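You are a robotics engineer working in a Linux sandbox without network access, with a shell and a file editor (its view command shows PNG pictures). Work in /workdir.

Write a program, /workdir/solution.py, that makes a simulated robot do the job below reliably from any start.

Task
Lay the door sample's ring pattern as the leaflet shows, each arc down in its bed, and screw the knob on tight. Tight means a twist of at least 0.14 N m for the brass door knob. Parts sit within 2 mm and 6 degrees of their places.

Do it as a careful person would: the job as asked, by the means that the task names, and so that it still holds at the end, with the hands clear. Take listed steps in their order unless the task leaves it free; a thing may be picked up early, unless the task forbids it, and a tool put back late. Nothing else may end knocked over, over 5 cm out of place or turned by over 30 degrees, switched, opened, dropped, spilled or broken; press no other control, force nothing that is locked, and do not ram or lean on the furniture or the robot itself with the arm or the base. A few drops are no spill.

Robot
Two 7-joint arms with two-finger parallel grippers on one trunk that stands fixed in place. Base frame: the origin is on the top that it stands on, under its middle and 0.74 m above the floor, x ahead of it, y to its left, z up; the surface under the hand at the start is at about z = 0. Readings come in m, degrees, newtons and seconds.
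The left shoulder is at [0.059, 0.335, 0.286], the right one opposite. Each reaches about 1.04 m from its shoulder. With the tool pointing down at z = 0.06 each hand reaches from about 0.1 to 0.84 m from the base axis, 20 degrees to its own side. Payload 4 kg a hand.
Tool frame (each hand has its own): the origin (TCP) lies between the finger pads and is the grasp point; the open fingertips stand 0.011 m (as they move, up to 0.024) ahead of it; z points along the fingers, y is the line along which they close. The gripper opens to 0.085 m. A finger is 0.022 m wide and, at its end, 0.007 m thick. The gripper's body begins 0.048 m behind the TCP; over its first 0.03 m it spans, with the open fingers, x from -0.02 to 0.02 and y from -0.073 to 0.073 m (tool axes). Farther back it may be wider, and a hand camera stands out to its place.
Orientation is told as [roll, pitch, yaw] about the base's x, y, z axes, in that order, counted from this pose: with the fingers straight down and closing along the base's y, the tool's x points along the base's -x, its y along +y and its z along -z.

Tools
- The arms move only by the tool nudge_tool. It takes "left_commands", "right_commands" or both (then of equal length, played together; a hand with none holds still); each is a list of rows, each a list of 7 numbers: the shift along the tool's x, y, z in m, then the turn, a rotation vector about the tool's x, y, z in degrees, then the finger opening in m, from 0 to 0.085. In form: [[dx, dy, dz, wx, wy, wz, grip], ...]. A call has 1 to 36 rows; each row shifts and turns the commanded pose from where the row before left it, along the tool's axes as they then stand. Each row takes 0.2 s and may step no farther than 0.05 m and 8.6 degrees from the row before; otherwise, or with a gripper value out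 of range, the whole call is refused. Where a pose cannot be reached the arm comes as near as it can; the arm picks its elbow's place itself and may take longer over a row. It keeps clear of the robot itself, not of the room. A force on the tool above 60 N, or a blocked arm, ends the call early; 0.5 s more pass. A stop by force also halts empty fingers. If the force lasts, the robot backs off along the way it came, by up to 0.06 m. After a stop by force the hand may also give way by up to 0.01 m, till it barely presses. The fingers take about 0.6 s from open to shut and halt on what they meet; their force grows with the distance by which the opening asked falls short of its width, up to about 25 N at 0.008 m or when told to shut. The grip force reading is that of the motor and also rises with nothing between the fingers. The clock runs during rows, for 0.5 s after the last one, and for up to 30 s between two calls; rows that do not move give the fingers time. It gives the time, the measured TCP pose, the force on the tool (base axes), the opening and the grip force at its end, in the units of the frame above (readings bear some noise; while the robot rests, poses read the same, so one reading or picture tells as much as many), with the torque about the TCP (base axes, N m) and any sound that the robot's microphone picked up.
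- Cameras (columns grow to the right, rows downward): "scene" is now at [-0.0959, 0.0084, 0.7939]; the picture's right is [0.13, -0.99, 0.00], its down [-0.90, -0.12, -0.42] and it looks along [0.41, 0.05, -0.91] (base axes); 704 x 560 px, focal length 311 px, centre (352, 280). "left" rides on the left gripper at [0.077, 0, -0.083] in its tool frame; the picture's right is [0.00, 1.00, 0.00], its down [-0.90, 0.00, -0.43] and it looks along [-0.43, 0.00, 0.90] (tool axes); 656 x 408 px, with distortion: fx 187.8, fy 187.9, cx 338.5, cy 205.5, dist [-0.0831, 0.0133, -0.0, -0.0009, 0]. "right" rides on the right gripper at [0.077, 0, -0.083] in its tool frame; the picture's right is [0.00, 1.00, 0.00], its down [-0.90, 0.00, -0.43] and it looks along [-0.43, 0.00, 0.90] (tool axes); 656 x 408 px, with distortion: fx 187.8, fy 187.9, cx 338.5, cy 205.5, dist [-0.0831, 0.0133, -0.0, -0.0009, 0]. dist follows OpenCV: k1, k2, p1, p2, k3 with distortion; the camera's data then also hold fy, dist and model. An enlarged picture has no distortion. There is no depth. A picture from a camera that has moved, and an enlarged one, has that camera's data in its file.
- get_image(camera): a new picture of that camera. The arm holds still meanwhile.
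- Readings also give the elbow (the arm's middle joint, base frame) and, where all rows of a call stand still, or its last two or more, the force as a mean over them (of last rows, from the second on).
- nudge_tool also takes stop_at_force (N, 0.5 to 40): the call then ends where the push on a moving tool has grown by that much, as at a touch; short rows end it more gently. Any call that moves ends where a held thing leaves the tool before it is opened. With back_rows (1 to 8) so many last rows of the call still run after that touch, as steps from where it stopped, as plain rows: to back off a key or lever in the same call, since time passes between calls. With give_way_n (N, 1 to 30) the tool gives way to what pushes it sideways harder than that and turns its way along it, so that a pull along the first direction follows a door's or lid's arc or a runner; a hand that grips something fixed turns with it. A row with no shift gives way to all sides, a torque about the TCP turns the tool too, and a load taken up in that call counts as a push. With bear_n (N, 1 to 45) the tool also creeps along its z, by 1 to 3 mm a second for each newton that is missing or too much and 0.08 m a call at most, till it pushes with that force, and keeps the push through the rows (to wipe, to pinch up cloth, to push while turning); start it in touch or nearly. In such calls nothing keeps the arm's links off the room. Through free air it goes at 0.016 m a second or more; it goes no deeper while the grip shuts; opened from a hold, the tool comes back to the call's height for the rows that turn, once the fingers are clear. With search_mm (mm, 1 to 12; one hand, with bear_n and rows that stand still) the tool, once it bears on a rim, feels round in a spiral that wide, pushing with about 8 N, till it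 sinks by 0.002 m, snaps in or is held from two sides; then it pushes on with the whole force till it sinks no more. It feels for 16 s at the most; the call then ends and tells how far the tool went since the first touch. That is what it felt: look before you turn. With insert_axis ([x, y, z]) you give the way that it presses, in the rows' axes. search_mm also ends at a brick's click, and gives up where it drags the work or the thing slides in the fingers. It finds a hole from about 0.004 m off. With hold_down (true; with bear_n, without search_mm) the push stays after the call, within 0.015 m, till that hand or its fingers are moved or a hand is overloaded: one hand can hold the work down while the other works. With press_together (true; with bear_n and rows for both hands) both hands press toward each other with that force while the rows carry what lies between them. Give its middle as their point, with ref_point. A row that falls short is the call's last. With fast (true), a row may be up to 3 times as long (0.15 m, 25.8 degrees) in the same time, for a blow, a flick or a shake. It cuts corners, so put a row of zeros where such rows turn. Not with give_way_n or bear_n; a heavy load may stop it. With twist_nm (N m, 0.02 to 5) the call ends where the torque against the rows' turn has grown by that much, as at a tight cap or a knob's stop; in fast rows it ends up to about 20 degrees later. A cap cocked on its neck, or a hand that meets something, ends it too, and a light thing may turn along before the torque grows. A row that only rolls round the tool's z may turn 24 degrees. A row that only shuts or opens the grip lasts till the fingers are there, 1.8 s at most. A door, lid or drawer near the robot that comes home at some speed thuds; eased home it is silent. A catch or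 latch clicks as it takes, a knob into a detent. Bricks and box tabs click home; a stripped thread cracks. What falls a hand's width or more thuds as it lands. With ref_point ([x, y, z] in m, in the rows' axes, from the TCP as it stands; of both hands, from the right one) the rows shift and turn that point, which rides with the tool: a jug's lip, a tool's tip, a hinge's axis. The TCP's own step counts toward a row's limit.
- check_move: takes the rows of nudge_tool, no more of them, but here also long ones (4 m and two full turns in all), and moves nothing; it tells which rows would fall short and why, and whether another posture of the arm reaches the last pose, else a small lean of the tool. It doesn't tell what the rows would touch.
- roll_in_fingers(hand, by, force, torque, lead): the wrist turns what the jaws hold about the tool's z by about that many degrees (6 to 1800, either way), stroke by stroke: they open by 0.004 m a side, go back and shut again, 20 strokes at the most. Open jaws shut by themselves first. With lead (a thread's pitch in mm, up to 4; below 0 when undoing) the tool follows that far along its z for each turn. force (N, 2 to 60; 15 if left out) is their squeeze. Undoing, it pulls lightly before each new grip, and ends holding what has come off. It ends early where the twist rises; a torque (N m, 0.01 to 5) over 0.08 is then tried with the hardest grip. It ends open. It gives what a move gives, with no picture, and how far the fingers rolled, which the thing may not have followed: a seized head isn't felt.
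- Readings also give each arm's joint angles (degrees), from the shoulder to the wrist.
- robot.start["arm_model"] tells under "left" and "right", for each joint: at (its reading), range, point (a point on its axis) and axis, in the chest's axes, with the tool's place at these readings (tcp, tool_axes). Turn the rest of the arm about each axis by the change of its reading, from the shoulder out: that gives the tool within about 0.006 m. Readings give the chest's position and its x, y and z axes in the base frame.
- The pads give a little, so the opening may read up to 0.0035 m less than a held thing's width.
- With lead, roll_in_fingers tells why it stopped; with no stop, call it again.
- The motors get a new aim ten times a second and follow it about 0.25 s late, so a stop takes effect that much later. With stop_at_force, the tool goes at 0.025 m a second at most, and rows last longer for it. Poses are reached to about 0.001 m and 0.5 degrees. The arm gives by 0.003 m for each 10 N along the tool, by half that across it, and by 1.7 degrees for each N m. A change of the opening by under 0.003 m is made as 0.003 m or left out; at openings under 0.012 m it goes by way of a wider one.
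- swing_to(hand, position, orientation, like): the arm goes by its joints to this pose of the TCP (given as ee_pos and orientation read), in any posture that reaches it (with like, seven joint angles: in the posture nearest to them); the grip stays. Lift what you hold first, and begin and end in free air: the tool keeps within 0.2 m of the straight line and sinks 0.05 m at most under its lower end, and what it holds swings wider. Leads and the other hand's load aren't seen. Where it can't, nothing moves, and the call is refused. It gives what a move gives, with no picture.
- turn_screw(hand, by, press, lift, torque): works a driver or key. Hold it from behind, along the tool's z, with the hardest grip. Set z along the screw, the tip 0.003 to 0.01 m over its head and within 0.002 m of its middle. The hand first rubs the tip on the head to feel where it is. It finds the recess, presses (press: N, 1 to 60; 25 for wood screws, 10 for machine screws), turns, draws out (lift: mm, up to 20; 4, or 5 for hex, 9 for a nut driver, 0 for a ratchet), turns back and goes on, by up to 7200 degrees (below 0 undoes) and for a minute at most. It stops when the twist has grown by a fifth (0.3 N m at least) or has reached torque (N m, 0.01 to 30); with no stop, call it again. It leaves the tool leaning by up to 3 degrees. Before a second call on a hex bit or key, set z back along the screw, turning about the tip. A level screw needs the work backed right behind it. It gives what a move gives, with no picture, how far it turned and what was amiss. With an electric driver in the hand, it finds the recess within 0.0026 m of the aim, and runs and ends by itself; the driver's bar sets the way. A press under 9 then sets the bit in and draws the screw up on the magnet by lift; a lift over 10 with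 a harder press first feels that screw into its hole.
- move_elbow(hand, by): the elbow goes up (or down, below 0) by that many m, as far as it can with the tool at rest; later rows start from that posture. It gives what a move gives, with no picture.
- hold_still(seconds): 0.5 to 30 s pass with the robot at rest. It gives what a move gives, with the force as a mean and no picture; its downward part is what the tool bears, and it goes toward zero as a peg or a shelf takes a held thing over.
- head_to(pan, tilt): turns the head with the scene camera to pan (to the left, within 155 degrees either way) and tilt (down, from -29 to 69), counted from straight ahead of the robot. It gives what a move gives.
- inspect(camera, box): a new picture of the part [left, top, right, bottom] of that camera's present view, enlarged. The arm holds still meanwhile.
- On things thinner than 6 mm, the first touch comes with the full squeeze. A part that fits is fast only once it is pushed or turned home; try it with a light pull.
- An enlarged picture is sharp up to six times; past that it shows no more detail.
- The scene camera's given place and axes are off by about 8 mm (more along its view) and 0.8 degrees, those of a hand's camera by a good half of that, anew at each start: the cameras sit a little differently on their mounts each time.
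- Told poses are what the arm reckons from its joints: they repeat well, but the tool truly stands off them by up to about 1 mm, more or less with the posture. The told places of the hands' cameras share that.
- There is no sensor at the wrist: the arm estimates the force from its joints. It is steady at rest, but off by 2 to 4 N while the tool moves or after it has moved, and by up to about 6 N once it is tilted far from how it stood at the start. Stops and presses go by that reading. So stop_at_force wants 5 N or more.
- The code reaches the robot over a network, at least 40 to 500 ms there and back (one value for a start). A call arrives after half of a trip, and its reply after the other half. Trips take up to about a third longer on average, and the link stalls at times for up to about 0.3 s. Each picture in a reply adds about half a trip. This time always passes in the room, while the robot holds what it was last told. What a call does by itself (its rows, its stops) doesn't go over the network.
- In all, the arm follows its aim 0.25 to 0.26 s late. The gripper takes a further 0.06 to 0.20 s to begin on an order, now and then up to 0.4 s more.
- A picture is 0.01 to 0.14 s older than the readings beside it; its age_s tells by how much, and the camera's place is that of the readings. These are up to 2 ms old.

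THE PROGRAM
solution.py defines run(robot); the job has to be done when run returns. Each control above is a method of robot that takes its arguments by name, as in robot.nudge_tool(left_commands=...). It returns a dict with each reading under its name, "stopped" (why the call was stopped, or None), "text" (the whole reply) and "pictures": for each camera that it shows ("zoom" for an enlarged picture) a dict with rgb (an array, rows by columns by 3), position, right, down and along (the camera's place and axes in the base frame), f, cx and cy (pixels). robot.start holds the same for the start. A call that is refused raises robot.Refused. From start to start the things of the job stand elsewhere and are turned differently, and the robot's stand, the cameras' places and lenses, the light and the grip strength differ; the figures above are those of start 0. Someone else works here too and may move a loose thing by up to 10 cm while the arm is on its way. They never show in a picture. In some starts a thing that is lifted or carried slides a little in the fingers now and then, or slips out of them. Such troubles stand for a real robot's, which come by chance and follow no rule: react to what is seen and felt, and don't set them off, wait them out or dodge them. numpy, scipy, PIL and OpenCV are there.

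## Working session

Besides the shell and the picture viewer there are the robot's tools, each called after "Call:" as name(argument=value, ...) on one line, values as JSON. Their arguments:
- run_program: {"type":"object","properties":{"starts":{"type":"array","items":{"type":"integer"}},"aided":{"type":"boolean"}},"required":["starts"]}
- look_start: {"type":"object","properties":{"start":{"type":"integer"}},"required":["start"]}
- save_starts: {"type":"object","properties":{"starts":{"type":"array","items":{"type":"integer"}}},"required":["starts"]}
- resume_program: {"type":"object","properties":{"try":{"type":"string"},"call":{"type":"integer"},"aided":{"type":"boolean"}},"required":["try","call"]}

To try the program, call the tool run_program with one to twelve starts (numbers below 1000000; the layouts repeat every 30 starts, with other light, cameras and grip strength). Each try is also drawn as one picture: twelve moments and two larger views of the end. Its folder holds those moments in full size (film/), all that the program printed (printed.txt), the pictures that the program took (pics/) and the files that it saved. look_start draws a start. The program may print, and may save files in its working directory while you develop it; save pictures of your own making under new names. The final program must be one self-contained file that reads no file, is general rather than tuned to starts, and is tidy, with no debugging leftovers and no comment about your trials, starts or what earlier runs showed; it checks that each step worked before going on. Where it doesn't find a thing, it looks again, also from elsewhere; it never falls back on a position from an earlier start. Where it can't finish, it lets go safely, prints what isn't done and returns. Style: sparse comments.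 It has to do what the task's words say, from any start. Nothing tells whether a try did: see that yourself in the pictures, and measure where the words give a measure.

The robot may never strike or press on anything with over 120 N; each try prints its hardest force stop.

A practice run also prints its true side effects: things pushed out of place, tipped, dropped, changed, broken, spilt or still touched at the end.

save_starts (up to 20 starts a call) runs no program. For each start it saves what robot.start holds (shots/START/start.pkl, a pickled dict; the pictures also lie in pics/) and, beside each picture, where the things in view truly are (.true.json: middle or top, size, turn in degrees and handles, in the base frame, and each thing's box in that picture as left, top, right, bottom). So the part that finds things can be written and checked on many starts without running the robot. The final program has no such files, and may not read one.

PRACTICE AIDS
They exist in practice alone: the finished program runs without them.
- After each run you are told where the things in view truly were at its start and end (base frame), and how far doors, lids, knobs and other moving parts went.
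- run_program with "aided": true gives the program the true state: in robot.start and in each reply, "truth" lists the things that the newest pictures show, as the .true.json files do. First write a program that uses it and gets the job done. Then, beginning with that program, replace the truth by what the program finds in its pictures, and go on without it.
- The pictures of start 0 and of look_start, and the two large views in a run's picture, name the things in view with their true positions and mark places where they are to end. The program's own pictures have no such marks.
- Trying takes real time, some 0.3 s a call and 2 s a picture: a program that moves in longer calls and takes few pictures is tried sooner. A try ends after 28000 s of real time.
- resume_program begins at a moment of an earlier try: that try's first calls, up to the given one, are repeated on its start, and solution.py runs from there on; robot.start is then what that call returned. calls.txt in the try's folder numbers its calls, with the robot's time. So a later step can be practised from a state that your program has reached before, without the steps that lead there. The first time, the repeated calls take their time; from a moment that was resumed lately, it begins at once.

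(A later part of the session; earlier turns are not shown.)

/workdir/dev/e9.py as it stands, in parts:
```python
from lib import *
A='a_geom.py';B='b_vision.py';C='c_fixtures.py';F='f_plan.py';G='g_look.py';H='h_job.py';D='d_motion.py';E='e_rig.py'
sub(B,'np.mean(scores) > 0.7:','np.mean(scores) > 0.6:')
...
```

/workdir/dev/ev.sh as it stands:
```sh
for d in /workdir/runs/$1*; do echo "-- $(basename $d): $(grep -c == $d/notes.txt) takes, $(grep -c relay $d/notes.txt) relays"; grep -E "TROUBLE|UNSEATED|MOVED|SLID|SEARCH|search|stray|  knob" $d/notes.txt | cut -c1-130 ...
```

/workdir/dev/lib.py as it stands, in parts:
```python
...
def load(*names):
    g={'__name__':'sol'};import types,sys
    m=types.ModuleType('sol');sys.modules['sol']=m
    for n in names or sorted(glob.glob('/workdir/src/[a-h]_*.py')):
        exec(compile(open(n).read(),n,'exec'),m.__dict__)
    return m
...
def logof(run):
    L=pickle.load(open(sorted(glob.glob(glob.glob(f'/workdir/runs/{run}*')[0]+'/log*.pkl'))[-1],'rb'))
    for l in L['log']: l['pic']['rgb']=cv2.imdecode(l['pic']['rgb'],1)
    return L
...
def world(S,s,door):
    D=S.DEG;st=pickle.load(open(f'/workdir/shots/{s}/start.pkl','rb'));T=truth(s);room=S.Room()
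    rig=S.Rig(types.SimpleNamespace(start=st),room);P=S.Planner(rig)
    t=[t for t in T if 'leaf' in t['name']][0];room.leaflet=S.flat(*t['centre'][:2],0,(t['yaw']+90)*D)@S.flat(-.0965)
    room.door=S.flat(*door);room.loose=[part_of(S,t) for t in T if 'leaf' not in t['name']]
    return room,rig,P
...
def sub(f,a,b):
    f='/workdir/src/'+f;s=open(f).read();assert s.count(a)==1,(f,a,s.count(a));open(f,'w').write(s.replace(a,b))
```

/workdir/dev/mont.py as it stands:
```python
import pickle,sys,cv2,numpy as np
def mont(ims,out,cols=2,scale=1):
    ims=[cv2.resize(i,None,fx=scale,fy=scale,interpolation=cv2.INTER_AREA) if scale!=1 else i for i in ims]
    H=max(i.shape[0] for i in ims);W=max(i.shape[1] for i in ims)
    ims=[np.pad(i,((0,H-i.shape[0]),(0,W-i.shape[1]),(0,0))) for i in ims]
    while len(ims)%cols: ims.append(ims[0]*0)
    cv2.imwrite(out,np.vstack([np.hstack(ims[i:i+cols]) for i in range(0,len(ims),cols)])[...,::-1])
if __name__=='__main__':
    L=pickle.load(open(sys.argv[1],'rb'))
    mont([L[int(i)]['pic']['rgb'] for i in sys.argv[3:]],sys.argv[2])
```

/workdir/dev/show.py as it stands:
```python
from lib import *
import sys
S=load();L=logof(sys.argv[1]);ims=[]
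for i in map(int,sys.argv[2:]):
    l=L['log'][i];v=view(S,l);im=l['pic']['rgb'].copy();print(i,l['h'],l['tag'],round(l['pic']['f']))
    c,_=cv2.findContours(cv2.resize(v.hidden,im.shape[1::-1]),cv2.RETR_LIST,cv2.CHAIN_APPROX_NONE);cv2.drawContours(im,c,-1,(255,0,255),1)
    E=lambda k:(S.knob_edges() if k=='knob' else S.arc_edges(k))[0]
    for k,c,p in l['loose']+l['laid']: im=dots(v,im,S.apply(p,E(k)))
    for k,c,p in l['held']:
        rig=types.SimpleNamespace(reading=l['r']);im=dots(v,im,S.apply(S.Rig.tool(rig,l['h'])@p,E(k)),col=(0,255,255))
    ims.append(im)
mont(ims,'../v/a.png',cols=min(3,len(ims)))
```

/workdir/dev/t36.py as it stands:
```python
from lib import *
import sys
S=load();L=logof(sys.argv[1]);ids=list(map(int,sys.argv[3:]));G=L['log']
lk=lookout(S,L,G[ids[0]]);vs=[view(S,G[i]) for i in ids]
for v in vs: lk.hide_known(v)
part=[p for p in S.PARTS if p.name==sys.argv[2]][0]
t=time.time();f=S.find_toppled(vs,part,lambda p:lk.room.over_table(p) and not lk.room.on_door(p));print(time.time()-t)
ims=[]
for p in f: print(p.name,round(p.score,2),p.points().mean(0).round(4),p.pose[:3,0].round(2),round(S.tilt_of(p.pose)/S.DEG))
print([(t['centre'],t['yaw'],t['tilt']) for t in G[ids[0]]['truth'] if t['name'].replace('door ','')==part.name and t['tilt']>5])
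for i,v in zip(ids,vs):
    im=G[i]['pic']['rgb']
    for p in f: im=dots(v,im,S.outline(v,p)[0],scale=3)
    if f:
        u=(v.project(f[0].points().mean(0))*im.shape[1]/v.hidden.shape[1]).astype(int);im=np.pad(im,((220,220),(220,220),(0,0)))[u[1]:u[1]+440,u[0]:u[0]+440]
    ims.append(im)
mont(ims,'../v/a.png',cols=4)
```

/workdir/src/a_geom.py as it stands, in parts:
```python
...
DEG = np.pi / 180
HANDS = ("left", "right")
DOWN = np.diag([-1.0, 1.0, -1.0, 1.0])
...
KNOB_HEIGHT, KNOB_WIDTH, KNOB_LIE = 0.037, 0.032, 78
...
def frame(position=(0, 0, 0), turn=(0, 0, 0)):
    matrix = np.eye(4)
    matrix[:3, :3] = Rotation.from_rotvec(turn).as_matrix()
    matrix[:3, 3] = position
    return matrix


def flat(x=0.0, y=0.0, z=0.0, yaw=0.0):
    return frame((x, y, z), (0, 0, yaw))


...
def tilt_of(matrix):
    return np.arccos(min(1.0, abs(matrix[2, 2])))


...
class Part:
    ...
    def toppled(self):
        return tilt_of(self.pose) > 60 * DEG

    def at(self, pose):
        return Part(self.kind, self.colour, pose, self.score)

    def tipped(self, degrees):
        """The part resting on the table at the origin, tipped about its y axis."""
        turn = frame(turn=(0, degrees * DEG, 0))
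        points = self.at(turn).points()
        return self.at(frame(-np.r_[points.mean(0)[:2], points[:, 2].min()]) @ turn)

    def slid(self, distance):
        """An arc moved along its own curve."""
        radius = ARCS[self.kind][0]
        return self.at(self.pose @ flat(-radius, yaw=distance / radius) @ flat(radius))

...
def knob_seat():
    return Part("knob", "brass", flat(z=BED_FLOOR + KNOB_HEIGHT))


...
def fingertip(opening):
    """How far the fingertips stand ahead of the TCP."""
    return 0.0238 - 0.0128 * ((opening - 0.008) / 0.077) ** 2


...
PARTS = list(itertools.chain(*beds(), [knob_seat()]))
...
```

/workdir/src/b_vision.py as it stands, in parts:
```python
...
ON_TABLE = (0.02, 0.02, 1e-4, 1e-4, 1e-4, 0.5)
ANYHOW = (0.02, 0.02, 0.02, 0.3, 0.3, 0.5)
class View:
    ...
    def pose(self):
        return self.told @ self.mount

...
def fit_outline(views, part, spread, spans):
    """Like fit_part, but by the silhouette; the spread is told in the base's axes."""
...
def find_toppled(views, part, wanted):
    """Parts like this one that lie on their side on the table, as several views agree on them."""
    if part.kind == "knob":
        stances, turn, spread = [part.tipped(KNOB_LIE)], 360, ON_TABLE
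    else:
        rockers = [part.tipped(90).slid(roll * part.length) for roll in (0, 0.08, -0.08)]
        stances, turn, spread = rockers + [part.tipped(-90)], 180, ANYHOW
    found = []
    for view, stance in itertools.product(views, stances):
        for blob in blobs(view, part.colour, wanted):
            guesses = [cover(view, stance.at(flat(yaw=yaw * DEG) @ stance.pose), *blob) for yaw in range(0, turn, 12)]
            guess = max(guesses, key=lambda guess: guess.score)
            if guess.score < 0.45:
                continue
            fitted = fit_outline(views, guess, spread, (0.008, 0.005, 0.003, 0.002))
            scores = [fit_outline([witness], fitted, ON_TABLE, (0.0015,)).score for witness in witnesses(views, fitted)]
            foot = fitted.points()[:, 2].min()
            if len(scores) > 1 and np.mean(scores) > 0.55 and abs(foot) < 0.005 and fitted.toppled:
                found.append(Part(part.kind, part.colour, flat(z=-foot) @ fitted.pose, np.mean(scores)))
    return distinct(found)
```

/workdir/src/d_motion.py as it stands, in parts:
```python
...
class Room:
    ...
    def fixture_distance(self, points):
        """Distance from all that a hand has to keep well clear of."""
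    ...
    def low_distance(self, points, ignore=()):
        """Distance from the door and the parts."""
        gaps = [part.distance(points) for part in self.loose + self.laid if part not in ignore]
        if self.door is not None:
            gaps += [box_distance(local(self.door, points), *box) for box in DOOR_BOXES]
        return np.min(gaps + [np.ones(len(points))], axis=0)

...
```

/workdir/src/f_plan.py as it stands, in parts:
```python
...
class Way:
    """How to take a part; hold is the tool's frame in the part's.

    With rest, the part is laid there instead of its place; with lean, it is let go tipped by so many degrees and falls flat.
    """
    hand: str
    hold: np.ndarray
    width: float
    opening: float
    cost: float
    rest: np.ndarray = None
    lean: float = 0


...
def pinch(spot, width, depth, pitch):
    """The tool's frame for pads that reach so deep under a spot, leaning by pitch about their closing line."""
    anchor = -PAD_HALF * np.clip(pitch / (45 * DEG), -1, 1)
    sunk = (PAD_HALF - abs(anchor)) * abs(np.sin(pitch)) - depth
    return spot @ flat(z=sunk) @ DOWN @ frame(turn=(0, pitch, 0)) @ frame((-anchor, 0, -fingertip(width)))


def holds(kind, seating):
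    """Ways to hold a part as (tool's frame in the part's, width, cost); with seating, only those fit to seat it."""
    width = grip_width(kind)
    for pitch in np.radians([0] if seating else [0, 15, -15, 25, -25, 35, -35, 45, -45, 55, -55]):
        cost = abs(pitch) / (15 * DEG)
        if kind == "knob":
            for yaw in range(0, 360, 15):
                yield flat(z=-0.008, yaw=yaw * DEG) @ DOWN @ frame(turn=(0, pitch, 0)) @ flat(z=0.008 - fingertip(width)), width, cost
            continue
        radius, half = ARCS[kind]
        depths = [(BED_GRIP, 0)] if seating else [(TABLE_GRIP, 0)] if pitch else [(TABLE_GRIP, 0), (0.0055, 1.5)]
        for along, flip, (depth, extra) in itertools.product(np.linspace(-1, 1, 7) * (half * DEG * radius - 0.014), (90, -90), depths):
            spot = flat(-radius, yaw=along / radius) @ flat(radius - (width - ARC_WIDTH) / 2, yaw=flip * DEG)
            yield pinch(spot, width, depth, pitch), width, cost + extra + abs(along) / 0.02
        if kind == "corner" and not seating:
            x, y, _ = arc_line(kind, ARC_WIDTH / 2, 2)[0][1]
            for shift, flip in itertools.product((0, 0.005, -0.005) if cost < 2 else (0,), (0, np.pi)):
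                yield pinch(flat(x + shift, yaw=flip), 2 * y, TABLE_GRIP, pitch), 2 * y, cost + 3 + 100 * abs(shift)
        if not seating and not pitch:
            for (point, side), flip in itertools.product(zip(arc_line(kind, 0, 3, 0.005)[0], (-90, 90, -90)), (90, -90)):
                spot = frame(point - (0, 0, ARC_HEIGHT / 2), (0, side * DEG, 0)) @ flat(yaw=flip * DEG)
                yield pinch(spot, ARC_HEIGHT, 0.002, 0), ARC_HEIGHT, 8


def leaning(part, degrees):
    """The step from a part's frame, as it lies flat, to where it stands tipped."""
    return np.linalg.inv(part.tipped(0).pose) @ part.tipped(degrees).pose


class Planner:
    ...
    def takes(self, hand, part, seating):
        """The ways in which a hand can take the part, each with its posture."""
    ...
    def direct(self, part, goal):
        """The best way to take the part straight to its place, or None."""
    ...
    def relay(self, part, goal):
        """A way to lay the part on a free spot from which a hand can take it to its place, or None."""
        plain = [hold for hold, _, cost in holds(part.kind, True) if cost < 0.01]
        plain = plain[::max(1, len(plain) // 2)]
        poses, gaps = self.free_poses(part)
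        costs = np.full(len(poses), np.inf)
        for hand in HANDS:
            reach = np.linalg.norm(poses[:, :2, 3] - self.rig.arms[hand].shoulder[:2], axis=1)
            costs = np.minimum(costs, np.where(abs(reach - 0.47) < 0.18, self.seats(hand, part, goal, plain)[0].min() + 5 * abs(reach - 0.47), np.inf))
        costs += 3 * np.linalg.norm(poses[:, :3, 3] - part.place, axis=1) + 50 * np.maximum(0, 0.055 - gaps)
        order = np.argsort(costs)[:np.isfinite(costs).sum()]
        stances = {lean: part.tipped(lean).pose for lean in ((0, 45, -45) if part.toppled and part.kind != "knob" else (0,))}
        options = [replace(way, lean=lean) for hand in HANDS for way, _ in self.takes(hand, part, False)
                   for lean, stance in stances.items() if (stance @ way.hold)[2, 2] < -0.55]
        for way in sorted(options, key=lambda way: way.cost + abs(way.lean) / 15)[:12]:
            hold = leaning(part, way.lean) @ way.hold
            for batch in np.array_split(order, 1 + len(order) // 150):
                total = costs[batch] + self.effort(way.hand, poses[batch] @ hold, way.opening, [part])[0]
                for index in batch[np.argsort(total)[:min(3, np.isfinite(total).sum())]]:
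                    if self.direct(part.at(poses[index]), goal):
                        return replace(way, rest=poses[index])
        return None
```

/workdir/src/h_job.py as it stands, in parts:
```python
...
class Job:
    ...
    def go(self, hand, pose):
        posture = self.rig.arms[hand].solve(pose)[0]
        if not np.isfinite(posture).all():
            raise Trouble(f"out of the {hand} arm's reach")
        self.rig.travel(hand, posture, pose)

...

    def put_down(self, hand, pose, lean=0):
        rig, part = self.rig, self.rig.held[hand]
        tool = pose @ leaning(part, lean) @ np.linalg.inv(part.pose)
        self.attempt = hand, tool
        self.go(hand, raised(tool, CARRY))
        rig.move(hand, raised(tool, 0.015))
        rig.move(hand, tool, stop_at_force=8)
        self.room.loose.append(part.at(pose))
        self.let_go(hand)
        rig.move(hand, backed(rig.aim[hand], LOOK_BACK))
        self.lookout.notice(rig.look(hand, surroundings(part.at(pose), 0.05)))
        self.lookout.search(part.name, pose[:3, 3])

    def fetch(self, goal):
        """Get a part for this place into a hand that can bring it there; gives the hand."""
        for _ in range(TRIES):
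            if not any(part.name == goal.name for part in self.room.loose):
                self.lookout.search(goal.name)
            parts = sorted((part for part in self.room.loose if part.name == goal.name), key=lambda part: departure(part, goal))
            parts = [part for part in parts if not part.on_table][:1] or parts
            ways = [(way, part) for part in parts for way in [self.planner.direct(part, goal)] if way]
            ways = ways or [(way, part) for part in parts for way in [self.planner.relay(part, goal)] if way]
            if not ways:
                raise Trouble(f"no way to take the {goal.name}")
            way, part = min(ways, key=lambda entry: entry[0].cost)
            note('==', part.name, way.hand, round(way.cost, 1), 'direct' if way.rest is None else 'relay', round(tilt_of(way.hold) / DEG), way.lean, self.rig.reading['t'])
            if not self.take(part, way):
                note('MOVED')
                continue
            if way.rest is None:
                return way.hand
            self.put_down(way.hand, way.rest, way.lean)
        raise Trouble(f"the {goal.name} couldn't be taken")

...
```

Call:
run_program(starts=[30,31,32,33,34,35,36,37], aided=true)

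```text
start 30: the program ran to its end; ended at 969 s after 447 calls; force stops 0; side effects: none; picture: runs/024_start30/film.png
truly, at the start (base frame, m): cream inner arc middle [0.208, -0.43, 0.007], turned -31.0 degrees; teal inner arc middle [0.325, -0.379, 0.007], turned 160.0 degrees; gold middle arc middle [0.439, -0.443, 0.007], turned -167.0 degrees; cream middle arc middle [0.199, -0.273, 0.007], turned 76.0 degrees; gold middle arc middle [0.442, -0.219, 0.007], turned -72.0 degrees; cream middle arc middle [0.516, -0.089, 0.007], turned 77.0 degrees; teal outer arc middle [0.268, 0.242, 0.007], turned -89.0 degrees; gold outer arc middle [0.06, 0.17, 0.007], turned -87.0 degrees; teal outer arc middle [0.593, 0.408, 0.007], turned 47.0 degrees; gold outer arc middle [0.344, 0.267, 0.007], turned -103.0 degrees; cream corner arc middle [0.397, 0.403, 0.007], turned 127.0 degrees; cream corner arc middle [0.122, 0.041, 0.007], turned -89.0 degrees; cream corner arc middle [0.475, 0.251, 0.007], turned -21.0 degrees; cream corner arc middle [0.158, 0.514, 0.007], turned -31.0 degrees; brass door knob middle [0.319, -0.202, 0.019], turned -48.0 degrees; door sample leaflet middle [0.659, 0.027, 0.133], turned -91.0 degrees
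truly, at the end (base frame, m): cream inner arc middle [0.381, 0.0, 0.025], turned -90.0 degrees; teal inner arc middle [0.338, 0.0, 0.025], turned 91.0 degrees; gold middle arc middle [0.319, -0.041, 0.025], turned 135.0 degrees; cream middle arc middle [0.319, 0.041, 0.025], turned 45.0 degrees; gold middle arc middle [0.402, 0.041, 0.025], turned -45.0 degrees; cream middle arc middle [0.401, -0.041, 0.025], turned -135.0 degrees; teal outer arc middle [0.299, -0.061, 0.025], turned 135.0 degrees; gold outer arc middle [0.298, 0.061, 0.025], turned 45.0 degrees; teal outer arc middle [0.421, 0.062, 0.025], turned -45.0 degrees; gold outer arc middle [0.421, -0.061, 0.025], turned -135.0 degrees; cream corner arc middle [0.461, 0.102, 0.025], turned 135.0 degrees; cream corner arc middle [0.259, -0.101, 0.025], turned -45.0 degrees; cream corner arc middle [0.46, -0.101, 0.025], turned 46.0 degrees; cream corner arc middle [0.259, 0.101, 0.025], turned -135.0 degrees; brass door knob middle [0.36, 0.0, 0.037], turned 119.0 degrees

start 31: the program ran to its end; ended at 2117 s after 1212 calls; force stops 0; side effects: none; picture: runs/024_start31/film.png
truly, at the start (base frame, m): cream inner arc middle [0.238, -0.235, 0.007], turned 145.0 degrees; teal inner arc middle [0.143, 0.022, 0.007], turned -3.0 degrees; gold middle arc middle [0.364, -0.135, 0.007], turned 82.0 degrees; cream middle arc middle [0.234, -0.137, 0.007], turned 33.0 degrees; gold middle arc middle [0.31, -0.379, 0.007], turned -21.0 degrees; cream middle arc middle [0.491, -0.216, 0.007], turned -151.0 degrees; teal outer arc middle [0.084, 0.187, 0.007], turned -139.0 degrees; gold outer arc middle [0.397, 0.347, 0.007], turned -81.0 degrees; teal outer arc middle [0.476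, 0.354, 0.007], turned -92.0 degrees; gold outer arc middle [0.312, 0.442, 0.007], turned 101.0 degrees; cream corner arc middle [0.222, 0.314, 0.007], turned 160.0 degrees; cream corner arc middle [0.534, 0.543, 0.007], turned -48.0 degrees; cream corner arc middle [0.528, 0.346, 0.007], turned -82.0 degrees; cream corner arc middle [0.424, 0.518, 0.007], turned -55.0 degrees; brass door knob middle [0.186, -0.342, 0.019], turned 8.0 degrees; door sample leaflet middle [0.659, 0.1, 0.133], turned -90.0 degrees
truly, at the end (base frame, m): cream inner arc middle [0.381, 0.1, 0.025], turned -90.0 degrees; teal inner arc middle [0.339, 0.1, 0.025], turned 90.0 degrees; gold middle arc middle [0.401, 0.141, 0.025], turned -45.0 degrees; cream middle arc middle [0.401, 0.059, 0.025], turned -135.0 degrees; gold middle arc middle [0.318, 0.059, 0.025], turned 135.0 degrees; cream middle arc middle [0.319, 0.141, 0.025], turned 45.0 degrees; teal outer arc middle [0.422, 0.161, 0.025], turned -45.0 degrees; gold outer arc middle [0.421, 0.039, 0.025], turned -135.0 degrees; teal outer arc middle [0.299, 0.039, 0.025], turned 135.0 degrees; gold outer arc middle [0.298, 0.161, 0.025], turned 45.0 degrees; cream corner arc middle [0.461, 0.202, 0.025], turned 135.0 degrees; cream corner arc middle [0.461, -0.001, 0.025], turned 45.0 degrees; cream corner arc middle [0.259, 0.201, 0.025], turned -135.0 degrees; cream corner arc middle [0.259, -0.001, 0.025], turned -45.0 degrees; brass door knob middle [0.176, -0.214, 0.019], turned -47.0 degrees
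Stopped: the brass knob wasn't found. Not done: screw the knob on tight.

start 32: the program ran to its end; ended at 985 s after 400 calls; force stops 0; side effects: none; picture: runs/024_start32/film.png
truly, at the start (base frame, m): cream inner arc middle [0.186, -0.37, 0.007], turned -66.0 degrees; teal inner arc middle [0.394, -0.645, 0.007], turned -38.0 degrees; gold middle arc middle [0.334, -0.447, 0.007], turned -15.0 degrees; cream middle arc middle [0.56, -0.59, 0.007], turned 62.0 degrees; cream middle arc middle [0.463, -0.481, 0.007], turned 21.0 degrees; teal outer arc middle [0.372, 0.001, 0.007], turned -7.0 degrees; gold outer arc middle [0.541, 0.073, 0.007], turned -163.0 degrees; teal outer arc middle [0.471, 0.195, 0.007], turned -8.0 degrees; gold outer arc middle [0.097, 0.098, 0.007], turned 100.0 degrees; cream corner arc middle [0.4, 0.12, 0.007], turned -162.0 degrees; cream corner arc middle [0.555, 0.293, 0.007], turned 130.0 degrees; cream corner arc middle [0.234, 0.297, 0.007], turned 47.0 degrees; cream corner arc middle [0.282, 0.156, 0.007], turned 149.0 degrees; brass door knob middle [0.323, -0.548, 0.019], turned -10.0 degrees; door sample leaflet middle [0.659, -0.2, 0.133], turned -90.0 degrees
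truly, at the end (base frame, m): cream inner arc middle [0.381, -0.2, 0.025], turned -90.0 degrees; teal inner arc middle [0.339, -0.2, 0.025], turned 90.0 degrees; gold middle arc middle [0.401, -0.159, 0.025], turned -45.0 degrees; cream middle arc middle [0.401, -0.241, 0.025], turned -135.0 degrees; gold middle arc middle [0.319, -0.241, 0.025], turned 135.0 degrees; cream middle arc middle [0.319, -0.159, 0.025], turned 45.0 degrees; teal outer arc middle [0.299, -0.261, 0.025], turned 135.0 degrees; gold outer arc middle [0.422, -0.261, 0.025], turned -135.0 degrees; teal outer arc middle [0.421, -0.138, 0.025], turned -45.0 degrees; gold outer arc middle [0.299, -0.139, 0.025], turned 45.0 degrees; cream corner arc middle [0.259, -0.099, 0.025], turned -135.0 degrees; cream corner arc middle [0.26, -0.301, 0.025], turned -46.0 degrees; cream corner arc middle [0.461, -0.301, 0.025], turned 46.0 degrees; cream corner arc middle [0.461, -0.099, 0.025], turned 134.0 degrees; brass door knob middle [0.36, -0.2, 0.037], turned 156.0 degrees

start 33: the program ran to its end; ended at 1007 s after 441 calls; force stops 0; side effects: none; picture: runs/024_start33/film.png
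truly, at the start (base frame, m): cream inner arc middle [0.188, -0.352, 0.007], turned -86.0 degrees; teal inner arc middle [0.323, -0.328, 0.007], turned 110.0 degrees; gold middle arc middle [0.168, -0.182, 0.007], turned -22.0 degrees; cream middle arc middle [0.143, -0.043, 0.007], turned -91.0 degrees; gold middle arc middle [0.32, -0.214, 0.007], turned -97.0 degrees; cream middle arc middle [0.439, -0.226, 0.007], turned 137.0 degrees; teal outer arc middle [0.476, 0.383, 0.007], turned -40.0 degrees; gold outer arc middle [0.306, 0.21, 0.007], turned -167.0 degrees; teal outer arc middle [0.553, 0.27, 0.007], turned 174.0 degrees; gold outer arc middle [0.187, 0.355, 0.007], turned 73.0 degrees; cream corner arc middle [0.331, 0.373, 0.007], turned 115.0 degrees; cream corner arc middle [0.508, 0.514, 0.007], turned 180.0 degrees; cream corner arc middle [0.311, 0.462, 0.007], turned -170.0 degrees; cream corner arc middle [0.274, 0.316, 0.007], turned -1.0 degrees; brass door knob middle [0.516, -0.053, 0.019], turned 85.0 degrees; door sample leaflet middle [0.657, -0.01, 0.133], turned -92.0 degrees
truly, at the end (base frame, m): cream inner arc middle [0.381, 0.0, 0.025], turned -90.0 degrees; teal inner arc middle [0.339, 0.001, 0.025], turned 89.0 degrees; gold middle arc middle [0.319, -0.041, 0.025], turned 135.0 degrees; cream middle arc middle [0.319, 0.042, 0.025], turned 45.0 degrees; gold middle arc middle [0.401, 0.041, 0.025], turned -45.0 degrees; cream middle arc middle [0.401, -0.041, 0.025], turned -135.0 degrees; teal outer arc middle [0.422, 0.062, 0.025], turned -45.0 degrees; gold outer arc middle [0.421, -0.061, 0.025], turned -135.0 degrees; teal outer arc middle [0.299, -0.061, 0.025], turned 135.0 degrees; gold outer arc middle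 [0.299, 0.062, 0.025], turned 45.0 degrees; cream corner arc middle [0.259, -0.101, 0.025], turned -45.0 degrees; cream corner arc middle [0.461, -0.101, 0.025], turned 46.0 degrees; cream corner arc middle [0.259, 0.101, 0.025], turned -135.0 degrees; cream corner arc middle [0.461, 0.101, 0.025], turned 135.0 degrees; brass door knob middle [0.36, 0.0, 0.037], turned 7.0 degrees

start 34: the program ran to its end; ended at 928 s after 413 calls; force stops 0; side effects: none; picture: runs/024_start34/film.png
truly, at the start (base frame, m): cream inner arc middle [0.218, -0.113, 0.007], turned -97.0 degrees; teal inner arc middle [0.386, -0.405, 0.007], turned -128.0 degrees; gold middle arc middle [0.134, -0.198, 0.007], turned -130.0 degrees; cream middle arc middle [0.301, -0.287, 0.007], turned 114.0 degrees; gold middle arc middle [0.466, -0.214, 0.007], turned -1.0 degrees; cream middle arc middle [0.389, -0.101, 0.007], turned -157.0 degrees; teal outer arc middle [0.276, 0.358, 0.007], turned -93.0 degrees; gold outer arc middle [0.384, 0.35, 0.007], turned 105.0 degrees; teal outer arc middle [0.37, 0.537, 0.007], turned -136.0 degrees; gold outer arc middle [0.123, 0.14, 0.007], turned -93.0 degrees; cream corner arc middle [0.147, 0.257, 0.007], turned 178.0 degrees; cream corner arc middle [0.207, 0.571, 0.007], turned -80.0 degrees; cream corner arc middle [0.484, 0.316, 0.007], turned -94.0 degrees; cream corner arc middle [0.553, 0.413, 0.007], turned 140.0 degrees; brass door knob middle [0.5, -0.017, 0.019], turned 137.0 degrees; door sample leaflet middle [0.655, 0.112, 0.133], turned -92.0 degrees
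truly, at the end (base frame, m): cream inner arc middle [0.381, 0.1, 0.025], turned -90.0 degrees; teal inner arc middle [0.339, 0.101, 0.025], turned 90.0 degrees; gold middle arc middle [0.319, 0.059, 0.025], turned 135.0 degrees; cream middle arc middle [0.319, 0.142, 0.025], turned 45.0 degrees; gold middle arc middle [0.402, 0.141, 0.025], turned -45.0 degrees; cream middle arc middle [0.401, 0.059, 0.025], turned -135.0 degrees; teal outer arc middle [0.299, 0.039, 0.025], turned 135.0 degrees; gold outer arc middle [0.299, 0.162, 0.025], turned 45.0 degrees; teal outer arc middle [0.421, 0.162, 0.025], turned -45.0 degrees; gold outer arc middle [0.421, 0.039, 0.025], turned -135.0 degrees; cream corner arc middle [0.259, 0.201, 0.025], turned -135.0 degrees; cream corner arc middle [0.259, 0.0, 0.025], turned -45.0 degrees; cream corner arc middle [0.461, -0.001, 0.025], turned 45.0 degrees; cream corner arc middle [0.461, 0.201, 0.025], turned 135.0 degrees; brass door knob middle [0.36, 0.1, 0.037], turned -163.0 degrees

start 35: the program ran to its end; ended at 1374 s after 559 calls; force stops 0; side effects: none; picture: runs/024_start35/film.png
truly, at the start (base frame, m): cream inner arc middle [0.447, -0.297, 0.007], turned 177.0 degrees; teal inner arc middle [0.179, -0.355, 0.007], turned 58.0 degrees; gold middle arc middle [0.342, -0.097, 0.007], turned -159.0 degrees; cream middle arc middle [0.13, 0.036, 0.007], turned -76.0 degrees; gold middle arc middle [0.155, -0.121, 0.007], turned -23.0 degrees; cream middle arc middle [0.477, -0.169, 0.007], turned -26.0 degrees; teal outer arc middle [0.175, 0.341, 0.007], turned 60.0 degrees; gold outer arc middle [0.581, 0.487, 0.007], turned 46.0 degrees; teal outer arc middle [0.396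, 0.498, 0.007], turned 16.0 degrees; gold outer arc middle [0.304, 0.36, 0.007], turned -72.0 degrees; cream corner arc middle [0.274, 0.63, 0.007], turned 81.0 degrees; cream corner arc middle [0.37, 0.64, 0.007], turned 154.0 degrees; cream corner arc middle [0.277, 0.248, 0.007], turned 14.0 degrees; cream corner arc middle [0.455, 0.3, 0.007], turned 145.0 degrees; brass door knob middle [0.309, -0.344, 0.019], turned 47.0 degrees; door sample leaflet middle [0.648, 0.121, 0.133], turned -92.0 degrees
truly, at the end (base frame, m): cream inner arc middle [0.381, 0.1, 0.025], turned -90.0 degrees; teal inner arc middle [0.339, 0.1, 0.025], turned 90.0 degrees; gold middle arc middle [0.401, 0.141, 0.025], turned -45.0 degrees; cream middle arc middle [0.319, 0.141, 0.025], turned 45.0 degrees; gold middle arc middle [0.319, 0.059, 0.025], turned 135.0 degrees; cream middle arc middle [0.401, 0.059, 0.025], turned -135.0 degrees; teal outer arc middle [0.299, 0.038, 0.025], turned 135.0 degrees; gold outer arc middle [0.422, 0.039, 0.025], turned -135.0 degrees; teal outer arc middle [0.422, 0.161, 0.025], turned -45.0 degrees; gold outer arc middle [0.299, 0.161, 0.025], turned 45.0 degrees; cream corner arc middle [0.259, -0.001, 0.025], turned -44.0 degrees; cream corner arc middle [0.461, 0.0, 0.025], turned 44.0 degrees; cream corner arc middle [0.259, 0.201, 0.025], turned -134.0 degrees; cream corner arc middle [0.461, 0.201, 0.025], turned 135.0 degrees; brass door knob middle [0.36, 0.1, 0.037], turned -88.0 degrees

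start 36: the program ran to its end; ended at 980 s after 471 calls; force stops 0; side effects: none; picture: runs/024_start36/film.png
truly, at the start (base frame, m): cream inner arc middle [0.214, -0.353, 0.007], turned 141.0 degrees; teal inner arc middle [0.364, -0.379, 0.007], turned -49.0 degrees; gold middle arc middle [0.347, -0.518, 0.007], turned 143.0 degrees; cream middle arc middle [0.395, -0.276, 0.007], turned 1.0 degrees; gold middle arc middle [0.093, -0.239, 0.007], turned 166.0 degrees; cream middle arc middle [0.539, -0.377, 0.007], turned -46.0 degrees; teal outer arc middle [0.361, 0.433, 0.007], turned 11.0 degrees; gold outer arc middle [0.191, 0.374, 0.007], turned 56.0 degrees; teal outer arc middle [0.495, 0.241, 0.007], turned 177.0 degrees; gold outer arc middle [0.256, 0.151, 0.007], turned -159.0 degrees; cream corner arc middle [0.297, 0.236, 0.007], turned -31.0 degrees; cream corner arc middle [0.376, 0.237, 0.007], turned 141.0 degrees; cream corner arc middle [0.138, 0.235, 0.007], turned -29.0 degrees; cream corner arc middle [0.354, 0.349, 0.007], turned 84.0 degrees; brass door knob middle [0.119, -0.127, 0.019], turned -149.0 degrees; door sample leaflet middle [0.582, -0.058, 0.133], turned -96.0 degrees
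truly, at the end (base frame, m): cream inner arc middle [0.331, -0.05, 0.025], turned -90.0 degrees; teal inner arc middle [0.289, -0.05, 0.025], turned 90.0 degrees; gold middle arc middle [0.351, -0.008, 0.025], turned -45.0 degrees; cream middle arc middle [0.269, -0.009, 0.025], turned 45.0 degrees; gold middle arc middle [0.269, -0.091, 0.025], turned 135.0 degrees; cream middle arc middle [0.351, -0.091, 0.025], turned -135.0 degrees; teal outer arc middle [0.372, 0.012, 0.025], turned -45.0 degrees; gold outer arc middle [0.249, 0.011, 0.025], turned 45.0 degrees; teal outer arc middle [0.249, -0.111, 0.025], turned 135.0 degrees; gold outer arc middle [0.371, -0.111, 0.025], turned -135.0 degrees; cream corner arc middle [0.209, -0.151, 0.025], turned -45.0 degrees; cream corner arc middle [0.411, 0.052, 0.025], turned 135.0 degrees; cream corner arc middle [0.209, 0.051, 0.025], turned -135.0 degrees; cream corner arc middle [0.411, -0.151, 0.025], turned 46.0 degrees; brass door knob middle [0.31, -0.05, 0.037], turned -113.0 degrees

start 37: the program ran to its end; ended at 1075 s after 462 calls; force stops 0; side effects: none; picture: runs/024_start37/film.png
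truly, at the start (base frame, m): cream inner arc middle [0.158, -0.355, 0.007], turned -67.0 degrees; teal inner arc middle [0.408, -0.149, 0.007], turned 171.0 degrees; gold middle arc middle [0.258, -0.144, 0.007], turned -141.0 degrees; cream middle arc middle [0.153, 0.025, 0.007], turned -58.0 degrees; gold middle arc middle [0.452, -0.332, 0.007], turned 164.0 degrees; cream middle arc middle [0.516, -0.058, 0.007], turned 105.0 degrees; teal outer arc middle [0.241, 0.325, 0.007], turned -96.0 degrees; gold outer arc middle [0.394, 0.374, 0.007], turned -101.0 degrees; teal outer arc middle [0.493, 0.336, 0.007], turned 76.0 degrees; gold outer arc middle [0.604, 0.425, 0.007], turned -78.0 degrees; cream corner arc middle [0.284, 0.475, 0.007], turned 105.0 degrees; cream corner arc middle [0.165, 0.343, 0.007], turned 178.0 degrees; cream corner arc middle [0.227, 0.542, 0.007], turned 146.0 degrees; cream corner arc middle [0.144, 0.473, 0.007], turned -131.0 degrees; brass door knob middle [0.306, -0.277, 0.019], turned 161.0 degrees; door sample leaflet middle [0.659, 0.1, 0.133], turned -90.0 degrees
truly, at the end (base frame, m): cream inner arc middle [0.381, 0.1, 0.025], turned -90.0 degrees; teal inner arc middle [0.339, 0.1, 0.025], turned 90.0 degrees; gold middle arc middle [0.401, 0.141, 0.025], turned -45.0 degrees; cream middle arc middle [0.319, 0.141, 0.025], turned 45.0 degrees; gold middle arc middle [0.319, 0.059, 0.025], turned 135.0 degrees; cream middle arc middle [0.401, 0.059, 0.025], turned -135.0 degrees; teal outer arc middle [0.421, 0.162, 0.025], turned -45.0 degrees; gold outer arc middle [0.299, 0.161, 0.025], turned 45.0 degrees; teal outer arc middle [0.298, 0.039, 0.025], turned 135.0 degrees; gold outer arc middle [0.421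, 0.039, 0.025], turned -135.0 degrees; cream corner arc middle [0.461, -0.001, 0.025], turned 45.0 degrees; cream corner arc middle [0.259, 0.201, 0.025], turned -136.0 degrees; cream corner arc middle [0.461, 0.201, 0.025], turned 135.0 degrees; cream corner arc middle [0.259, -0.001, 0.025], turned -44.0 degrees; brass door knob middle [0.36, 0.1, 0.037], turned -108.0 degrees
```

```bash
cd /workdir; sh dev/ev.sh 024 | sed 's/array//g; s/np.float64//g'; cat runs/024*/printed.txt; ls runs/024_start30
```

```text
-- 024_start30: 18 takes, 3 relays
search gold outer arc #79|  knob 0.83 0.0 -0.1 0.1 0.0 0.2 -0.0 #141
-- 024_start31: 21 takes, 2 relays
SLID #24|SLID #33|SLID #34|UNSEATED gold outer arc #85|SLID #89|SLID #111|TROUBLE the brass knob slipped out 761.2 #133|search brass knob #133|search brass knob #136|search brass knob #146|search brass knob #150|search brass knob #159|search brass knob #162|search brass knob #174|search brass knob #178|search brass knob #188|search brass knob #200|MOVED #210|search brass knob #212|search brass knob #216|search brass knob #228|search brass knob #232|search brass knob #242|search brass knob #252|TROUBLE the brass knob wasn't found 1260.6 #262|search brass knob #262|search brass knob #272|search brass knob #276|search brass knob #286|search brass knob #298|TROUBLE the brass knob wasn't found 1427.6 #308|search brass knob #308|search brass knob #320|search brass knob #324|search brass knob #334|search brass knob #346|TROUBLE the brass knob wasn't found 1624.5 #356|search brass knob #356|search brass knob #368|search brass knob #372|search brass knob #381|search brass knob #384|search brass knob #398|search brass knob #402|search brass knob #412|search brass knob #424|MOVED #431|search brass knob #433|search brass knob #436|search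 brass knob #448|search brass knob #452|search brass knob #462|search brass knob #472|TROUBLE the brass knob wasn't found 2111.2 #482
-- 024_start32: 16 takes, 1 relays
SLID #50|  knob 0.83 0.0 -0.1 0.2 0.1 -0.2 0.0 #126
-- 024_start33: 18 takes, 2 relays
MOVED #36|  knob 0.83 0.0 -0.1 0.1 -0.2 -0.1 -0.0 #136
-- 024_start34: 16 takes, 1 relays
search first {'gold outer arc': 1} #13|  knob 0.87 -0.0 -0.3 0.2 -0.1 -0.1 -0.0 #133
-- 024_start35: 23 takes, 4 relays
TROUBLE the teal inner arc slipped out 101.5 #16|search teal inner arc #16|stray teal inner arc 0.96 [ 0.1741 -0.3562  0.0132] 1 #18|UNSEATED cream inner arc #38|UNSEATED cream inner arc #48|TROUBLE blocked gold outer arc #113|TROUBLE the brass knob slipped out 1104.8 #163|search brass knob #163|  knob 0.82 -0.0 -0.0 0.3 0.2 0.1 0.0 #176
-- 024_start36: 20 takes, 5 relays
MOVED #22|  knob 0.82 0.0 -0.1 0.3 0.0 -0.1 -0.0 #141
-- 024_start37: 19 takes, 3 relays
SLID #65|TROUBLE the gold outer arc slipped out 526.4 #86|search gold outer arc #86|stray gold outer arc 0.99 [0.388  0.3282 0.0128] 1 #90|  knob 0.82 0.1 -0.1 0.2 0.1 -0.1 0.0 #145
Stopped: the brass knob wasn't found. Not done: screw the knob on tight.
calls.txt
film
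film.png
log.pkl
notes.txt
pics
printed.txt
solution.py
```

```bash
cd /workdir/dev && python -c "
from lib import *
L=logof('024_start31');G=L['log'];S=load()
for i in (132,133,134,135,208,209):
    print(i,[(t['centre'],t['yaw'],t['tilt']) for t in G[i]['truth'] if 'knob' in t['name']])
"; grep -E "toppled|clue" ../runs/024_start31/notes.txt | head -8 | cut -c1-150; python show.py 024_start31 133 134 135 208 209 160
```

```text
132 [([0.185, -0.341, 0.019], 8.0, 0)]
133 [([0.176, -0.214, 0.019], -47.0, 180)]
134 [([0.176, -0.214, 0.019], -47.0, 180)]
135 [([0.176, -0.214, 0.019], -47.0, 180)]
208 [([0.176, -0.214, 0.019], -47.0, 180)]
209 [([0.176, -0.214, 0.019], -47.0, 180)]
toppled [] #136
clue [ 0.178 -0.213  0.02 ] #143
toppled [] #146
toppled [] #150
toppled [] #162
clue [ 0.178 -0.213  0.02 ] #169
toppled [] #172
clue [0.292 0.721 0.02 ] #172
133 left look/views_round/<lambda>/search 260
134 left look/views_round/<lambda>/search 282
135 left look/views_round/<lambda>/search 282
208 left look/views_round/survey/<lambda> 282
209 left look/views_round/survey/<lambda> 259
160 left look/views_round/<lambda>/search 282
```

View /workdir/v/a.png

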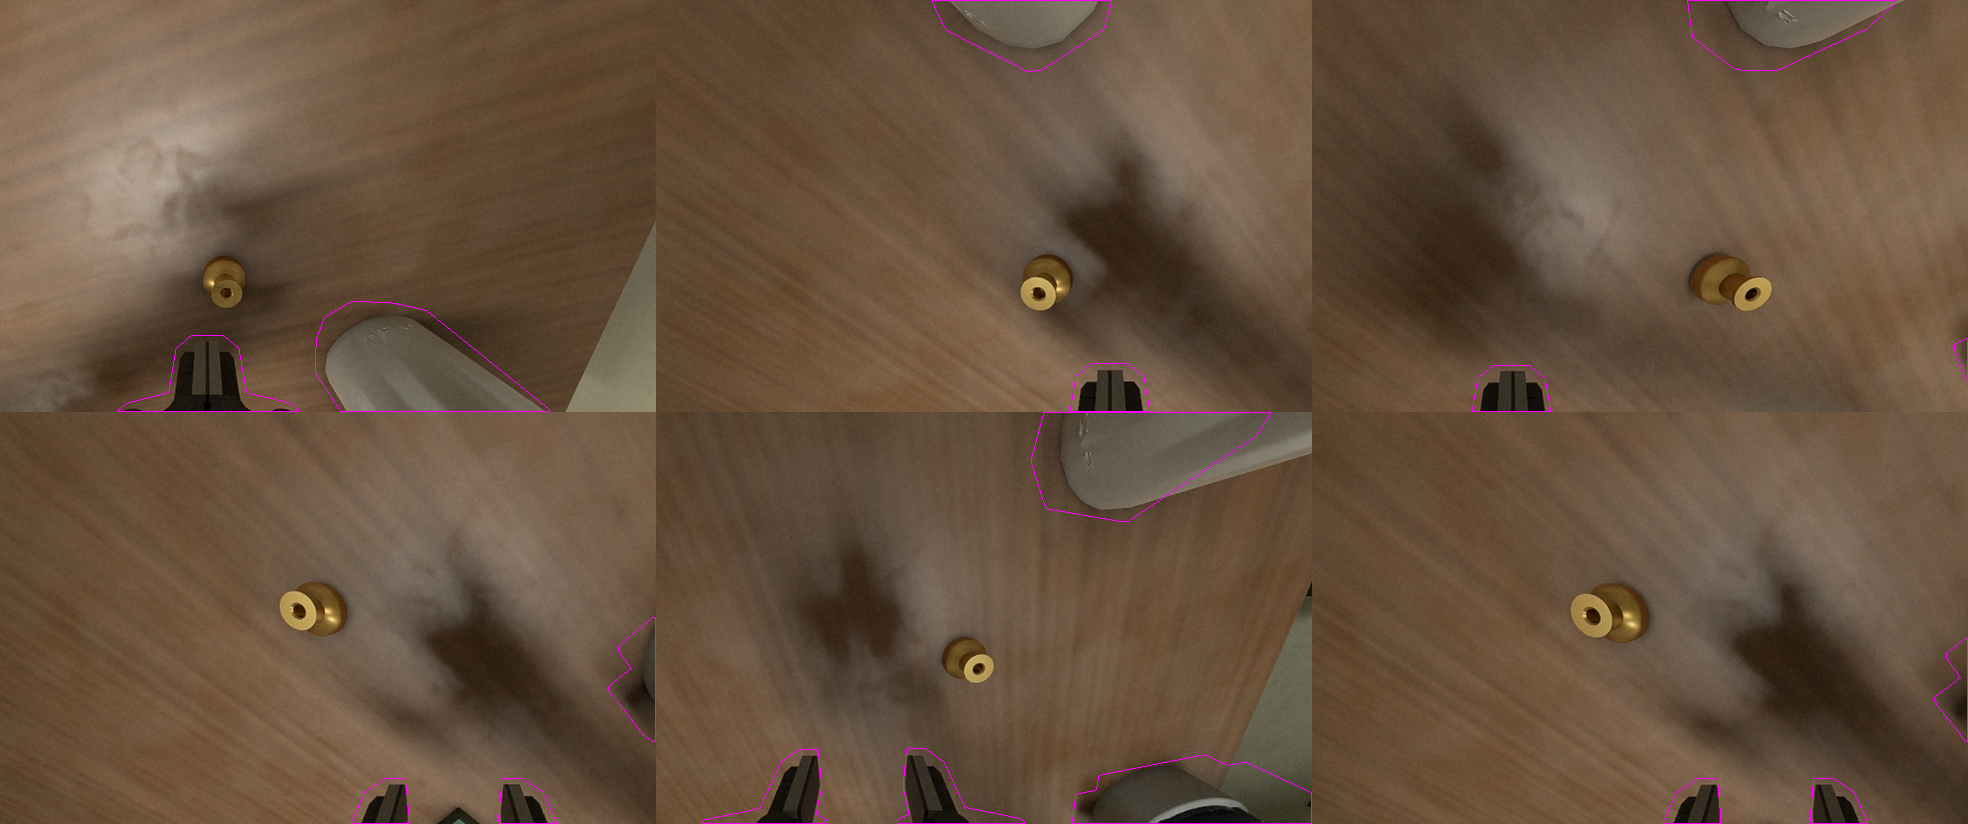

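```bash
cd /workdir/dev && cat > e10.py <<'EOF'
from lib import *
A='a_geom.py';B='b_vision.py';F='f_plan.py';G='g_look.py';H='h_job.py'
sub(A,'''        return tilt_of(self.pose) > 60 * DEG
''','''        return (self.pose[2, 2] if self.kind == "knob" else abs(self.pose[2, 2])) < 0.5
''')
sub(A,'''    def tipped(self, degrees):
        """The part resting on the table at the origin, tipped about its y axis."""
        turn = frame(turn=(0, degrees * DEG, 0))
''','''    def tipped(self, degrees, axis=(0, 1, 0)):
        """The part resting on the table at the origin, tipped about an axis."""
        turn = frame(turn=np.multiply(axis, degrees * DEG))
''')
sub(B,'''stances, turn, spread = [part.tipped(KNOB_LIE)], 360, ON_TABLE''','''stances, turn = [part.tipped(KNOB_LIE), part.tipped(180)], 360''')
sub(B,'''        rockers = [part.tipped(90).slid(roll * part.length) for roll in (0, 0.08, -0.08)]
        stances, turn, spread = rockers + [part.tipped(-90)], 180, ANYHOW
''','''        stances, turn = [part.tipped(90).slid(roll * part.length) for roll in (0, 0.08, -0.08)] + [part.tipped(-90)], 180
''')
sub(B,'fit_outline(views, guess, spread, (0.008','fit_outline(views, guess, ANYHOW, (0.008')
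sub(B,'lie on their side on the table','lie toppled on the table')
sub(F,'''with lean, it is let go tipped by so many degrees and falls flat.''','''lean is the step from there to where it is let go.''')
sub(F,'    lean: float = 0\n','    lean: np.ndarray = None\n')
sub(F,'''flat(z=0.008 - fingertip(width)), width, cost
''','''flat(z=0.008 - fingertip(width)), width, cost
                if not seating:
                    yield pinch(flat(z=-0.013, yaw=yaw * DEG) @ DOWN, width, 0.0095, pitch), width, cost + 3
''')
sub(F,'''def leaning(part, degrees):
    """The step from a part's frame, as it lies flat, to where it stands tipped."""
    return np.linalg.inv(part.tipped(0).pose) @ part.tipped(degrees).pose
''','''def leans(part, hold):
    """Steps from a part's frame, as it should rest, to those at which this hold may let it go, each with its cost.

    From a lean, a toppled arc falls flat and an upturned knob falls on its side.
    """
    if part.kind == "knob":
        angles, axis = (105, -105) if part.pose[2, 2] < -0.5 else (0,), hold[:3, 1]
    else:
        angles, axis = (0, 45, -45) if part.toppled else (0,), (0, 1, 0)
    steps = [(np.linalg.inv(part.tipped(0).pose) @ part.tipped(angle, axis).pose, 3.0 * bool(angle)) for angle in angles]
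    return [(step, cost) for step, cost in steps if (step @ hold)[2, 2] < -0.55]
''')
s=open('../src/'+F).read();i=s.index('        stances = {lean');j=s.index('            for batch in np.array_split(order')
open('../src/'+F,'w').write(s[:i]+'''        options = [replace(way, lean=lean, cost=way.cost + extra) for hand in HANDS for way, _ in self.takes(hand, part, False)
                   for lean, extra in leans(part, way.hold)]
        for way in sorted(options, key=lambda way: way.cost)[:24 if part.toppled else 12]:
'''+s[j:].replace('poses[batch] @ hold,','poses[batch] @ way.lean @ way.hold,'))
sub(H,'def put_down(self, hand, pose, lean=0):','def put_down(self, hand, pose, lean=np.eye(4)):')
sub(H,'pose @ leaning(part, lean) @','pose @ lean @')
sub(H,"way.lean, self.rig","way.lean is not None and round(tilt_of(way.lean) / DEG), self.rig")
EOF
python e10.py; python t36.py 024_start31 "brass knob" 133 134 135; python t36.py 024_start31 "brass knob" 207 208 209; python t36.py 020 "brass knob" 70 71; cat > t43.py <<'EOF'
from lib import *
S=load();D=S.DEG
room,rig,P=world(S,1,(0.36,0.1,0,0));goal=S.knob_seat().at(room.door@S.knob_seat().pose)
room.laid=[b.at(room.door@b.pose) for b in S.PARTS[:-1]]
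rng=np.random.default_rng(0)
for k in range(10):
    while 1:
        x,y=rng.uniform(.1,.55),rng.uniform(-.45,.3);room.loose=[]
        if room.low_distance(np.array([[x,y,.01]]))[0]>.03 and room.fixture_distance(np.array([[x,y,.01]]))[0]>.03 and np.hypot(x-.06,y+.335)>.09: break
    out=[]
    for a in(180,78):
        p=goal.tipped(a);p=p.at(S.flat(x,y,0,rng.uniform(0,6))@p.pose);room.loose=[p];t=time.time();w=P.direct(p,goal) or P.relay(p,goal)
        out.append(w and (w.hand,round(float(w.cost),1),round(S.tilt_of(p.pose@w.hold)/D),w.rest is not None and round(S.tilt_of(w.lean@w.hold)/D),round(time.time()-t)))
    print(round(x,2),round(y,2),out)
EOF
python t43.py
```

```text
0.4369773864746094
brass knob 0.78 [ 0.1758 -0.2131  0.0195] [-1.    0.04 -0.01] 0
[([0.176, -0.214, 0.019], -47.0, 180)]
0.43220019340515137
brass knob 0.88 [ 0.176  -0.2127  0.0198] [-0.65 -0.76  0.03] 2
[([0.176, -0.214, 0.019], -47.0, 180)]
0.2649667263031006
brass knob 0.74 [ 0.1646 -0.3412  0.016 ] [ 0.24  0.21 -0.95] 72
[([0.165, -0.34, 0.014], 147.0, 77)]
0.39 -0.25 [('left', 8.2, 25, 50, 2), ('right', 3.0, 43, 35, 1)]
0.47 -0.45 [('right', 8.2, 25, 50, 2), ('right', 3.3, 33, 45, 1)]
0.43 -0.32 [('left', 8.2, 25, 50, 2), ('left', 3.7, 33, 45, 1)]
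0.23 -0.13 [('right', 8.2, 25, 50, 2), ('left', 2.6, 53, 25, 1)]
0.38 -0.16 [('left', 8.2, 25, 50, 2), ('right', 2.6, 53, 25, 1)]
0.41 -0.16 [('left', 8.2, 25, 50, 2), ('right', 3.0, 43, 35, 1)]
0.34 -0.22 [('left', 8.2, 25, 50, 2), ('right', 3.0, 43, 35, 1)]
0.52 -0.18 [('left', 8.2, 25, 50, 2), ('right', 2.6, 53, 25, 1)]
0.37 -0.2 [('left', 8.2, 25, 50, 2), ('right', 2.6, 53, 25, 1)]
0.14 0.17 [('left', 8.2, 25, 50, 2), None]
```

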